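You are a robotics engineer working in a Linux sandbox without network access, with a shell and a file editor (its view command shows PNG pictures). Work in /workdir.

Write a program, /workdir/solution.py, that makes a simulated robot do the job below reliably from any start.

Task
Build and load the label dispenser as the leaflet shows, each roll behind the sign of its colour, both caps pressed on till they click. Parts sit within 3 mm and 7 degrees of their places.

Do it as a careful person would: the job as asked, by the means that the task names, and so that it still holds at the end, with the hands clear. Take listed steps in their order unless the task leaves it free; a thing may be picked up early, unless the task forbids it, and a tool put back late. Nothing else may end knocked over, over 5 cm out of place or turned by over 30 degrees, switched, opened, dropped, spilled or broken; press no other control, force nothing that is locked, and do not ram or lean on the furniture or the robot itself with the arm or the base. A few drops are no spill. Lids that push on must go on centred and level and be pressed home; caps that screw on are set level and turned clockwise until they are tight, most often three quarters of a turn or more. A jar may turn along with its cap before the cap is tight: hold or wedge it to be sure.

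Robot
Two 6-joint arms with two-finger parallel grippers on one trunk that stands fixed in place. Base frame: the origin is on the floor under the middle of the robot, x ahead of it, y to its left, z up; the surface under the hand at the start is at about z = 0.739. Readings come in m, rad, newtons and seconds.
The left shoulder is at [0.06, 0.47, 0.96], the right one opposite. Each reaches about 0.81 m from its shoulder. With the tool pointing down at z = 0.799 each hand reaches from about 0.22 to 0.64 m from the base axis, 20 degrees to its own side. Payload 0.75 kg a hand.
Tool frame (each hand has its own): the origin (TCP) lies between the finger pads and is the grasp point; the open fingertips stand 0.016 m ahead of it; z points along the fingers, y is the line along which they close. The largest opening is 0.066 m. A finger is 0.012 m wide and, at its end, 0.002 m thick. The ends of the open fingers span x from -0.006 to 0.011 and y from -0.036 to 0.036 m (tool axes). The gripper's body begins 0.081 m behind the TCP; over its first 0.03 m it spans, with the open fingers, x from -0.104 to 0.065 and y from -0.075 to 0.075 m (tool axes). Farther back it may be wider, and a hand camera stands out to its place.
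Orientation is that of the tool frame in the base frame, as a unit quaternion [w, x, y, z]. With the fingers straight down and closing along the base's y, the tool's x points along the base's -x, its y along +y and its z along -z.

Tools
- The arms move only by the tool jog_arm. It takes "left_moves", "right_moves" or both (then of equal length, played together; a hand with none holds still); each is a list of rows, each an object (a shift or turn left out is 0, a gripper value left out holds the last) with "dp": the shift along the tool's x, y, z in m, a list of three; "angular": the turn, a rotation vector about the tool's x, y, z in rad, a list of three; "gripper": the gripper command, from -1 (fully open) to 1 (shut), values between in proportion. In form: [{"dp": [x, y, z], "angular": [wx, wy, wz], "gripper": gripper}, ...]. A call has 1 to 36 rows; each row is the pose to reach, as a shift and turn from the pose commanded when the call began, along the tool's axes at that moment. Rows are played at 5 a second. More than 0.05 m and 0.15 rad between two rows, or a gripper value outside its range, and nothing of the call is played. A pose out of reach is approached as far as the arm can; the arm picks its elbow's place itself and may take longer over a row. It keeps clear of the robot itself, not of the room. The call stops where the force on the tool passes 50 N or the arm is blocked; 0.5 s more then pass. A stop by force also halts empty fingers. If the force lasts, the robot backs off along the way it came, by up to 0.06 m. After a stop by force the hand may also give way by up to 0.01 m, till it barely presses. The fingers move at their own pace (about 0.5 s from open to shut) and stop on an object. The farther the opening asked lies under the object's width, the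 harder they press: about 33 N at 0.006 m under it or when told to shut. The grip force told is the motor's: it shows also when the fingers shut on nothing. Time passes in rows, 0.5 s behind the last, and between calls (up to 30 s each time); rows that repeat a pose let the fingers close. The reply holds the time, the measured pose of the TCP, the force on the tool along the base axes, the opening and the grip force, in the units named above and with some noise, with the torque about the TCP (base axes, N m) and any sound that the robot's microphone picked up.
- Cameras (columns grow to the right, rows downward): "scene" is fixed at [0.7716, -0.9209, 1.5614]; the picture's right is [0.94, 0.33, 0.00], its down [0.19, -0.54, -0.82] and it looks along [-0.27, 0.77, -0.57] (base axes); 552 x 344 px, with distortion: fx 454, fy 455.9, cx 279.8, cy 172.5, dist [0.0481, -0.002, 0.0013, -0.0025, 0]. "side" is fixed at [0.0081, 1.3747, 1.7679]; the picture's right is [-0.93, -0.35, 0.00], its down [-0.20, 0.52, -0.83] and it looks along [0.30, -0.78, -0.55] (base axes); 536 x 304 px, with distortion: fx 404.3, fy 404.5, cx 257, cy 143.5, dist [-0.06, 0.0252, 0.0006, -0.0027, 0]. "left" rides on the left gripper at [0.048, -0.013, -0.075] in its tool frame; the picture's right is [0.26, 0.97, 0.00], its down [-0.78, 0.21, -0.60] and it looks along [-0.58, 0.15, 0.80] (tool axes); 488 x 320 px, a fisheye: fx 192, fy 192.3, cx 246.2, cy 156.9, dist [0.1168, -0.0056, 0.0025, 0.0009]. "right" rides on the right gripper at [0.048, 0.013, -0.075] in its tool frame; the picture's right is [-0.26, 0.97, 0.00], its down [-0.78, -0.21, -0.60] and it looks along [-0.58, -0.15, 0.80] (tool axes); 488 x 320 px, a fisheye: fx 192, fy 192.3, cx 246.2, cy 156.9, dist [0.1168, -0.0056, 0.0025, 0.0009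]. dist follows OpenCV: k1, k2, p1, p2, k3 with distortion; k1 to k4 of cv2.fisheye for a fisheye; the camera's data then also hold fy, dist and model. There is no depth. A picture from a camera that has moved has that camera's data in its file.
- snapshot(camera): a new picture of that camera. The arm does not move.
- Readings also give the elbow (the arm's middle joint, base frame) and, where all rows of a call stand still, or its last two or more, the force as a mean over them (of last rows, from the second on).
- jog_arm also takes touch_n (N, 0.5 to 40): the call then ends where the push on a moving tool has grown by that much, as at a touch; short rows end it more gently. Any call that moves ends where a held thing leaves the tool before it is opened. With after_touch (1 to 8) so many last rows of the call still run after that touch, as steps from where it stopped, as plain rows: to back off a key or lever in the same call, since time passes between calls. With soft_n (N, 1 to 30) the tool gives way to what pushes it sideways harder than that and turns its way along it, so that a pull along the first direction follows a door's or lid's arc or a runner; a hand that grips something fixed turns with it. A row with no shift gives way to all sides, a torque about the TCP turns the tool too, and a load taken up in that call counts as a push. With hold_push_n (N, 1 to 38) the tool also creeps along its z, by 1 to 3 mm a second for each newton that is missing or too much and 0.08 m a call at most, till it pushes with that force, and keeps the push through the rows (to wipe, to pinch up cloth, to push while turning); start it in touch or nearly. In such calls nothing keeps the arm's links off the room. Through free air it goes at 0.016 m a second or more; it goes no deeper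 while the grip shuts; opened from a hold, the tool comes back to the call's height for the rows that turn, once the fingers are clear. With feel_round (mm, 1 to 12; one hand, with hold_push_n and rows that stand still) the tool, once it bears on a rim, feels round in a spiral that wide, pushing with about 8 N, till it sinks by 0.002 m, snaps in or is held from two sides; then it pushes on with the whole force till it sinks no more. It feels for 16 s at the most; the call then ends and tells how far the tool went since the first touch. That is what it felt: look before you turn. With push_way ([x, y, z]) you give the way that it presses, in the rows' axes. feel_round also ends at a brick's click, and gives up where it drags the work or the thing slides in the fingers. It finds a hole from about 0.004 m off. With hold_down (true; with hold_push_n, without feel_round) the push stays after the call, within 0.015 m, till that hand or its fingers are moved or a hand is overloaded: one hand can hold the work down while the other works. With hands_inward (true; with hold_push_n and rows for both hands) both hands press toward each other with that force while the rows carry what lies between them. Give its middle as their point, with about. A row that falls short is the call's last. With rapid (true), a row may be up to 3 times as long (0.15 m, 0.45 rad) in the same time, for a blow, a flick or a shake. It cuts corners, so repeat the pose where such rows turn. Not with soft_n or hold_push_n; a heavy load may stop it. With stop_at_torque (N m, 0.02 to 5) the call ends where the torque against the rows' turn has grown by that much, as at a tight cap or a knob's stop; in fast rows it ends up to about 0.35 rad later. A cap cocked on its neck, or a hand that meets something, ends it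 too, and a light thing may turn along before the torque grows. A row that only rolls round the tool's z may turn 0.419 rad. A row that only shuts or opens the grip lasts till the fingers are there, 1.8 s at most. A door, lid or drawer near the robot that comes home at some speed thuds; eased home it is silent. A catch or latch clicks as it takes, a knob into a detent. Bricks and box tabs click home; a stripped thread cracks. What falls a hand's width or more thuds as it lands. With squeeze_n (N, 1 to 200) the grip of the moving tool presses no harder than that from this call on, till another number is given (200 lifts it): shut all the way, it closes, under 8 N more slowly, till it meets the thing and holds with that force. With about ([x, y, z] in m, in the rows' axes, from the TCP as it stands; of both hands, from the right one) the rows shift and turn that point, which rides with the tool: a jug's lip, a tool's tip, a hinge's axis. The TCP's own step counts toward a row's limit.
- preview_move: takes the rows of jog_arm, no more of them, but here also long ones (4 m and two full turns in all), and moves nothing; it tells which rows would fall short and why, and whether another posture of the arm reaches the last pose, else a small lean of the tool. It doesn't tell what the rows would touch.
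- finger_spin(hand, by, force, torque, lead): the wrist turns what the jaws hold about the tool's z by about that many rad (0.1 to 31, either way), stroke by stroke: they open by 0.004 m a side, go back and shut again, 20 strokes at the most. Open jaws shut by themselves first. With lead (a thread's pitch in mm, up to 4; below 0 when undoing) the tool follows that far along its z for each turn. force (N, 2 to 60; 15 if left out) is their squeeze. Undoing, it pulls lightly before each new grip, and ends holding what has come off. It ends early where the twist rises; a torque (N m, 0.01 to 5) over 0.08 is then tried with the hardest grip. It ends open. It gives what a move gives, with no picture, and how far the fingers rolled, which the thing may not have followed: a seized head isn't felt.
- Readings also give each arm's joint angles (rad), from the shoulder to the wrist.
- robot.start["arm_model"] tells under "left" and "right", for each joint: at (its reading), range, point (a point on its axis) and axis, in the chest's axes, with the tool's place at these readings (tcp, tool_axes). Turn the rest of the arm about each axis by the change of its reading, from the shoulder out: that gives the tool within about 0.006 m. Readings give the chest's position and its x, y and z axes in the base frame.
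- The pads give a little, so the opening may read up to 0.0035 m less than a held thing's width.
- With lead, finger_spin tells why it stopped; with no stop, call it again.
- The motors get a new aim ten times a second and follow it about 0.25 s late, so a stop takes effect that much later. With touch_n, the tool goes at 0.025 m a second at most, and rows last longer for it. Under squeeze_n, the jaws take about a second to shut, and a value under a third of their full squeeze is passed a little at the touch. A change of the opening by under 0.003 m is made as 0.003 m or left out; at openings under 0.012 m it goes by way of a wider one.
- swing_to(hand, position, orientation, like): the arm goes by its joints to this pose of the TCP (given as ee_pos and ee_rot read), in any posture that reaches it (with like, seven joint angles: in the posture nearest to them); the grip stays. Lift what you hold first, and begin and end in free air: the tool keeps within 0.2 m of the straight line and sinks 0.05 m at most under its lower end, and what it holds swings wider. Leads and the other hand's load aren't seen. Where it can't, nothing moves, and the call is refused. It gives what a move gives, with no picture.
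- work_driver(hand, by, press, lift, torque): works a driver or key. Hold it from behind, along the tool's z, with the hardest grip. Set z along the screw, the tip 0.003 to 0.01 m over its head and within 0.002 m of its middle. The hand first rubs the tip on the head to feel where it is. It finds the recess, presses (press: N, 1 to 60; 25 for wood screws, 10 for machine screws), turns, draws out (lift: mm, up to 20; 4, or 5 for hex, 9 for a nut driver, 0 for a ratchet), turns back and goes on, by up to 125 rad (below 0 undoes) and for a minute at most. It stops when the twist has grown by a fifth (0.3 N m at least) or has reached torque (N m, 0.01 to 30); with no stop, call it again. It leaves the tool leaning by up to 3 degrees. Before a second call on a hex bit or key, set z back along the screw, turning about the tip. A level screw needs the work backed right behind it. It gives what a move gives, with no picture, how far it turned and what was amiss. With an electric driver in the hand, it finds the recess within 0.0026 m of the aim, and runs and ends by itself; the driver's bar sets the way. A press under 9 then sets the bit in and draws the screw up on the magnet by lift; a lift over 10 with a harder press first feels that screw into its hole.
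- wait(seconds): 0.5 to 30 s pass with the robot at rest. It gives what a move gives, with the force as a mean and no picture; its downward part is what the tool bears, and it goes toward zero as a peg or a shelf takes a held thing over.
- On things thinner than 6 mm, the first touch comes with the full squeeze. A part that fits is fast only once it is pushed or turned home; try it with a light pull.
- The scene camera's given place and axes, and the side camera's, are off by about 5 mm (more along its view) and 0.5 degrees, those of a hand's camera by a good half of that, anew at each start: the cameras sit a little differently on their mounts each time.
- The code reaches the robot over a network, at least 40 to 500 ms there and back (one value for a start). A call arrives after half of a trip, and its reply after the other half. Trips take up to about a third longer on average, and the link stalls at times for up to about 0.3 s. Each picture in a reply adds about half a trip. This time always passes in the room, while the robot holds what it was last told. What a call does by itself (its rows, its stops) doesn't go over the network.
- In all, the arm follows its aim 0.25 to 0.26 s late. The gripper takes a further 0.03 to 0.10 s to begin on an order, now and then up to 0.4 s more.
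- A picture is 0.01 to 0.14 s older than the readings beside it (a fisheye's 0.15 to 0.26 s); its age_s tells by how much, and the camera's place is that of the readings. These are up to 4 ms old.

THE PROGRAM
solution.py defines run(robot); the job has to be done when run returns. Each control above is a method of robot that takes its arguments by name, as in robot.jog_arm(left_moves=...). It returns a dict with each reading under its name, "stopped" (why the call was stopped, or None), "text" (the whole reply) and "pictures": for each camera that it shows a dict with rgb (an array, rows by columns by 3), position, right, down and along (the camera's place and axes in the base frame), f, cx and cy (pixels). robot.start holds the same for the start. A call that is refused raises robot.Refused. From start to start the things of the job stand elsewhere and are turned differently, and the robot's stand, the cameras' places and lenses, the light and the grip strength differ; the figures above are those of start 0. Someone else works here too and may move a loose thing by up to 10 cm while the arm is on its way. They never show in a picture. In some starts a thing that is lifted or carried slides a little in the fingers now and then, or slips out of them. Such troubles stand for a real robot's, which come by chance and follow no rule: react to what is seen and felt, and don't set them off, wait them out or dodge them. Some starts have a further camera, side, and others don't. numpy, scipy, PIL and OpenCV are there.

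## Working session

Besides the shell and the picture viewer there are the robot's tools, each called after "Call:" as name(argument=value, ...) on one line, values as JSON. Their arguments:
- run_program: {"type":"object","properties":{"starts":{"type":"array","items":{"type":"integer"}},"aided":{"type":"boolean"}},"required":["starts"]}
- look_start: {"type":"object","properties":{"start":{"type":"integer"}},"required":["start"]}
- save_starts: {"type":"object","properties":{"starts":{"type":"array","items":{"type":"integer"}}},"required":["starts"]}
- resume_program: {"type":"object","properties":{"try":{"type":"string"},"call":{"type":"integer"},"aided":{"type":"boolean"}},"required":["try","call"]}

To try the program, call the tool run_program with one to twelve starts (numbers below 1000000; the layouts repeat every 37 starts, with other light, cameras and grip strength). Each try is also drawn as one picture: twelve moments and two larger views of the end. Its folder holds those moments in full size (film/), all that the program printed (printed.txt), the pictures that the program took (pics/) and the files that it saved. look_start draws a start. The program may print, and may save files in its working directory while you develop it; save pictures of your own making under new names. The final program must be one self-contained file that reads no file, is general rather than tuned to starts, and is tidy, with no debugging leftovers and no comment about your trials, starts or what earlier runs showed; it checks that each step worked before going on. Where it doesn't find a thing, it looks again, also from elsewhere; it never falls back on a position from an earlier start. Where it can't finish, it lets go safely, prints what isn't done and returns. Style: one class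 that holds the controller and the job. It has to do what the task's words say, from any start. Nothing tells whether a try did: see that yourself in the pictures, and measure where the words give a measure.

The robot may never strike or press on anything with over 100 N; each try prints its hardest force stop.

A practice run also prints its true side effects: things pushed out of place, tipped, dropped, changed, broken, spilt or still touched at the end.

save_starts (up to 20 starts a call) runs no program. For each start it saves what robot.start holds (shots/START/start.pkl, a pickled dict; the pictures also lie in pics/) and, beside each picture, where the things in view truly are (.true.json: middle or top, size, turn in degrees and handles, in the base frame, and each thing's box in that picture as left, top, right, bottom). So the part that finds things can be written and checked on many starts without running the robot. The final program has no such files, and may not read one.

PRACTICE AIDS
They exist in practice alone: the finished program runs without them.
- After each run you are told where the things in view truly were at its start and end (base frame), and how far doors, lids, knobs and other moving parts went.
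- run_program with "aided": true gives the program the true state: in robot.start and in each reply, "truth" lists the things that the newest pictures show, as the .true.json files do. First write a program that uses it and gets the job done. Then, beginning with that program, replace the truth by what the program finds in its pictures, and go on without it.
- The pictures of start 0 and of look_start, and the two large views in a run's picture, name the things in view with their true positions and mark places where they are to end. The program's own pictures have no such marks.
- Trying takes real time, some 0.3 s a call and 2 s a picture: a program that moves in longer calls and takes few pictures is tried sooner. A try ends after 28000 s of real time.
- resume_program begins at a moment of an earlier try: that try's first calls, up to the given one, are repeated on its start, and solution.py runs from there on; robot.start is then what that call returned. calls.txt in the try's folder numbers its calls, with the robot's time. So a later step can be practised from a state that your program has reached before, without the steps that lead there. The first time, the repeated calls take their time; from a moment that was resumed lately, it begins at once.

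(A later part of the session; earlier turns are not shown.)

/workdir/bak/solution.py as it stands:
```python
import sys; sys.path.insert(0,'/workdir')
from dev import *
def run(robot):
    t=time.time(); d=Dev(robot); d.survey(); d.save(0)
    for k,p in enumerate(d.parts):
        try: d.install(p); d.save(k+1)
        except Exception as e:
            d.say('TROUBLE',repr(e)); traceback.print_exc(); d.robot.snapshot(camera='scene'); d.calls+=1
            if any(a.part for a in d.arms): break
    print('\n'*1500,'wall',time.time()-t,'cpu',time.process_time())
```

View /tmp/m/end.png

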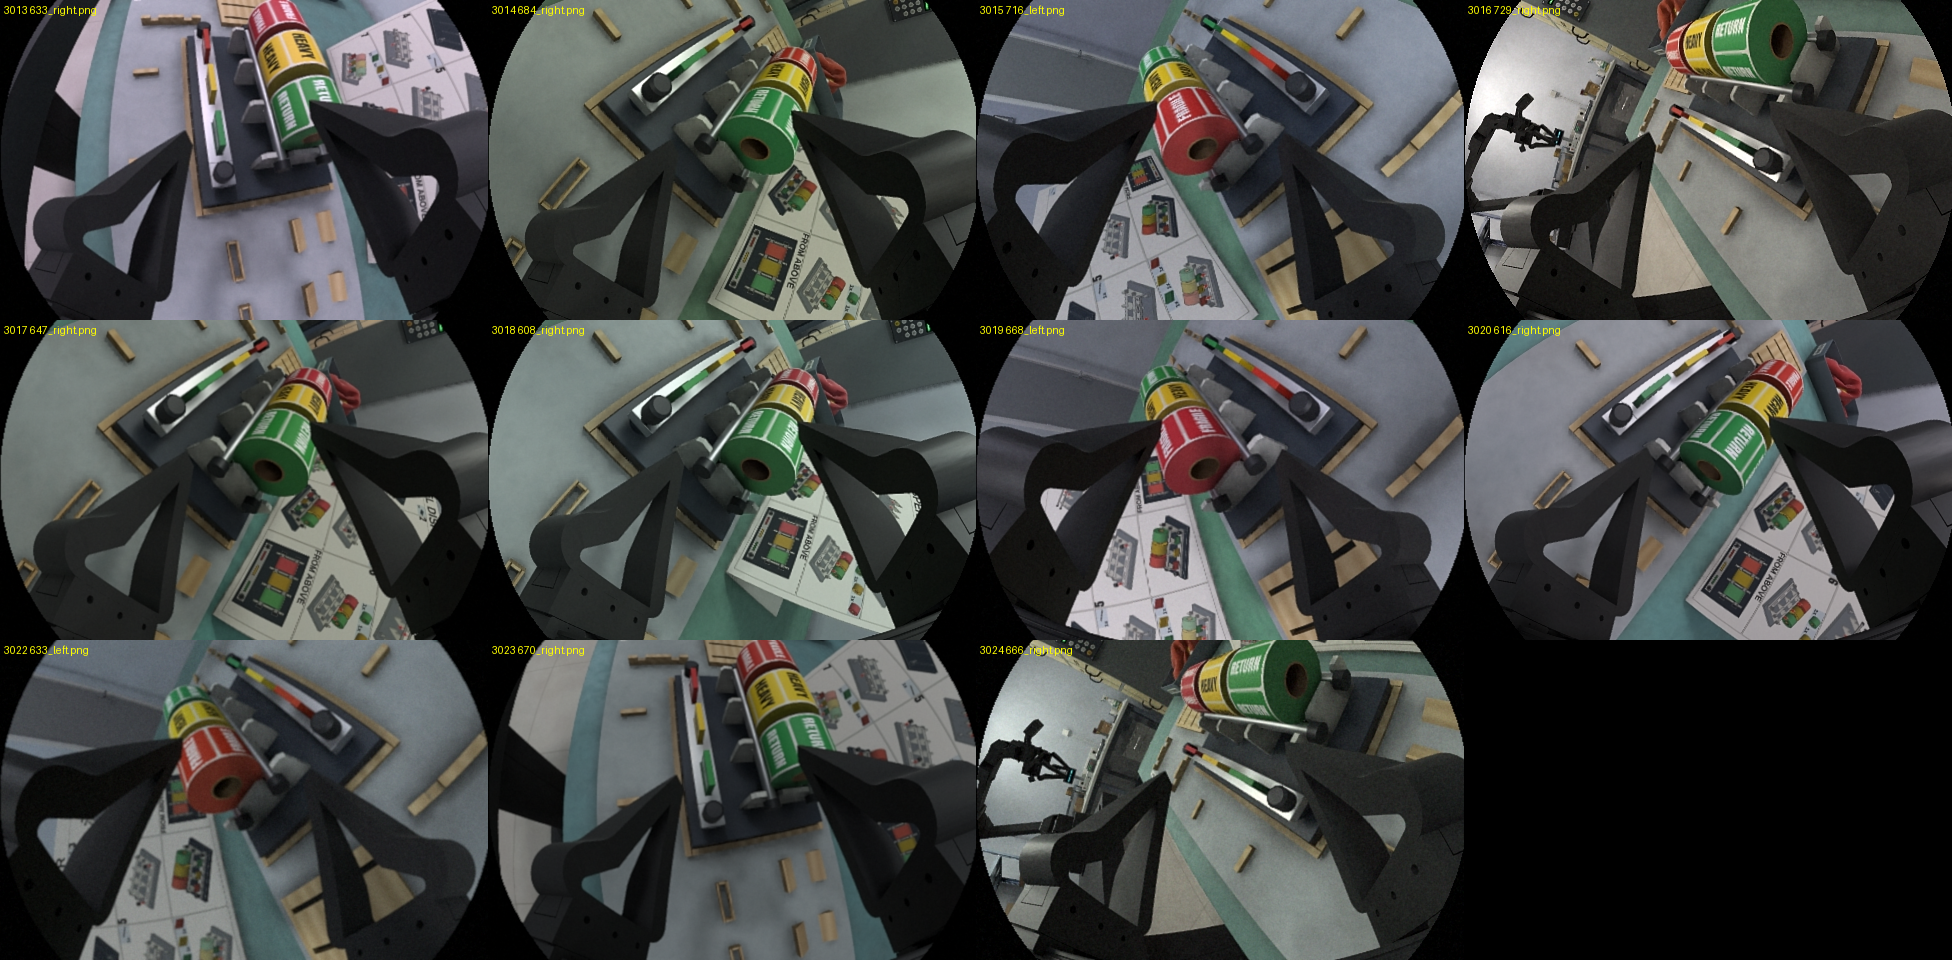

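```bash
cd /workdir && grep -n "def search" -A48 solution.py | head -90; grep -n "snapshot" solution.py; for d in runs/044_start30{13,14,15,16,17,18,19,20,22,23,24}; do echo "$d: $(ls $d/pics | grep -E 'scene|side' | grep png | tr '\n' ' ')"; done; cat runs/044_start3024/pics/660_left.json
```

```text
366:def search_edges(strength, J, x, reach):
367-    """The step from x, sought far and wide, that brings the most edge points onto edges."""
368-    rng = np.random.default_rng(0)
369-    strength = np.clip((strength - 0.02) / 0.1, 0, 1).astype(np.float32)
370-    strength = np.sqrt(strength) - 0.5 * np.sqrt(strength).mean(1, keepdims=True)
371-    mean, cov = -x, np.eye(len(x)) * 1.3
372-    rows = np.arange(len(J))[:, None]
373-    for blur in np.geomspace(reach / 3, 1.5, 6):
374-        image = cv2.GaussianBlur(strength, (2 * int(2.5 * blur) + 1, 1), blur) * (blur / 3 + 0.5)
375-        Z = np.r_[[mean, 0 * mean], rng.multivariate_normal(mean, cov, 700)]
376-        at = np.round(2 * (J @ Z.T + reach)).astype(int)
377-        gain = np.where((at >= 0) & (at < image.shape[1]), image[rows, np.clip(at, 0, image.shape[1] - 1)], 0)
378-        score = gain.sum(0) / np.sqrt(len(J)) - 0.08 * ((Z + x) ** 2).sum(1)
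379-        best = Z[np.argsort(-score)[:16]]
380-        share = np.linspace(1, 0.1, len(best)) ** 2
381-        mean, cov = np.average(best, 0, share), 1.3 * np.cov(best.T, aweights=share) + 0.15 * cov
382-    return mean
383-
384-
385-def align(edges, spread, reaches, noise=1.0):
386-    """Fits the motions spread @ x, x being standard normal, for which a model's edges lie on those of pictures.
387-
388-    edges(motions, reach) gives the edge points' profiles, how they move and how plainly they should show.
389-    Gives the motions, their covariance, the number of edge points and the share of them that were found."""
390-    eye = np.eye(len(spread))
391-    x, cov = np.zeros(len(spread)), eye
392-    for reach in reaches:
393-        (slope, strength), J, plain = edges(spread @ x, reach)
394-        J = J @ spread
395-        if len(J) < 4:
396-            match = 0.0
397-            break
398-        if reach > 5:
399-            x = x + search_edges(strength, J, x, reach)
400-            continue
401-        offset, weight = find_edges(slope, strength, reach)
402-        step = np.zeros(len(x))
403-        for scale in (reach / 2, reach / 3, reach / 4, reach / 4):
404-            w = weight * np.sqrt(plain) / (1 + ((offset - J @ step) / scale) ** 2) / noise ** 2
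405-            cov = inv(J.T @ (J * w[:, None]) + eye)
406-            step = cov @ (J.T @ (w * offset) - x)
407-        x = x + step
408-        match = np.average(weight * (np.abs(offset - J @ step) < 1.0), weights=plain)
409-    return NS(twists=(spread @ x).reshape(-1, 6), cov=spread @ cov @ spread.T, seen=len(J), match=match)
410-
411-
412-def fit_mount(pic, mount, opening):
413-    """Where the camera truly sits on the tool, from the outlines of the open fingers."""
414-    view = make_view(pic)
--
1054:    def search(self, part):
1055-        """Looks for a part round where it was, then from elsewhere and over the whole board."""
1056-        spot, views = apply(part.pose, part.kind.middle), []
1057-        part.lost, part.strayed = False, True
1058-        near, far = self.arms[::1 if spot[1] > 0 else -1]
1059-        for arm, middle, distance in ((near, spot, 0), (near, spot, 130), (far, spot, 130), (near, (0, 260 * near.side, 20), 250),
1060-                                      (near, (0, 0, 20), 250), (far, (0, 0, 20), 400), (far, (0, 260 * far.side, 20), 700)):
1061-            views = self.scan(arm, np.array(middle), part.solids[0].hi[:2] + max(distance / 3, 43), views)
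1062-            if distance and self.seek_loose(views, part, distance):
1063-                if 'sign' in part.name and part.pose[2, 2] < 0.7:
1064-                    self.read_sign(views, part)
1065-                if (np.linalg.norm(self.misfit(part, self.target(part)), axis=1) < (6, 0.2)).all():
1066-                    self.check(views, part, self.target(part))
1067-                return
1068-        raise RuntimeError(f'the {part.name} is not to be found')
1069-
1070-    def fit(self, views, part, start, frame, spread, reach):
1071-        """Fits a part's pose to the edges in views, beginning at start, which may be off by spread about frame."""
1072-        bodies = [(part.solids, start)] + self.bodies(part)
1073-        fit = track(views, bodies, [0], [([0], frame, np.diag(spread))], (reach, 3, 2, 2), 0.8)
1074-        fit.pose = nudge(frame, fit.twists[0]) @ inv(frame) @ start
1075-        fit.match *= min(fit.seen / 16, 1)
1076-        return fit
1077-
1078-    def sight(self, views, part, frame, spread):
1079-        """Corrects a part's pose from views, by much only where they clearly ask for it; tells how well it matches."""
1080-        near, wide = (self.fit(views, part, part.pose, frame, np.multiply(spread, scale), reach) for scale, reach in ((1, 3), (4, 14)))
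1081-        fit = wide if wide.match > max(near.match + 0.05 + 0.7 / np.sqrt(wide.seen + 1), 0.5) else near
1082-        if fit.match > 0.5:
1083-            self.shift(part, fit.pose)
1084-        return fit.match
1085-
1086-    def sight_held(self, views, arm):
1087-        """Corrects from views where the part lies between an arm's fingers; tells how well it matches."""
1088-        swing = 0.001 if arm.part.name.endswith(('roll', 'cap')) else 0.02
1089-        return self.sight(views, arm.part, self.tool(arm) @ pose(PINCH), [0.8, 0.15, 0.8, 0.003, swing, 0.003])
1090-
1091-    def confirm(self, views, part, candidates, spread, needed=0.55):
1092-        """Gives a part the best of some scored poses whose edges show in views; tells whether there was one."""
1093-        best = 0, None
954:            pic = self.robot.snapshot(camera=camera)['pictures'][camera] if seed else self.now['pictures'][camera]
984:        pic = self.robot.snapshot(camera=arm.name)['pictures'][arm.name]
runs/044_start3013: 000_scene.png 000_side.png 
runs/044_start3014: 000_scene.png 000_side.png 
runs/044_start3015: 000_scene.png 000_side.png 
runs/044_start3016: 000_scene.png 000_side.png 
runs/044_start3017: 000_scene.png 000_side.png 
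runs/044_start3018: 000_scene.png 000_side.png 
runs/044_start3019: 000_scene.png 000_side.png 
runs/044_start3020: 000_scene.png 000_side.png 
runs/044_start3022: 000_scene.png 000_side.png 
runs/044_start3023: 000_scene.png 000_side.png 
runs/044_start3024: 000_scene.png 000_side.png 
{"position": [0.4296, 0.0039, 0.939], "right": [0.0854, -0.9626, 0.2573], "down": [-0.9097, -0.1807, -0.3739], "along": [0.4063, -0.2021, -0.8911], "f": 192.0, "cx": 246.2, "cy": 156.9, "fy": 192.3, "dist": [0.1168, -0.0056, 0.0025, 0.0009], "model": "fisheye", "age_s": 0.234}
```

```bash
cd /workdir && cmp solution.py runs/044_start3024/solution.py && echo same && python3 -m py_compile solution.py && grep -nE "open\(|np\.load|pickle|imread|imwrite|truth" solution.py; grep -nE "^(import|from|class) " solution.py
```

```text
same
8:import re
9:from functools import lru_cache
10:from itertools import product
11:from types import SimpleNamespace as NS
13:import cv2
14:import numpy as np
15:from scipy.linalg import block_diag
16:from scipy.spatial.transform import Rotation
748:class Dispenser:
```

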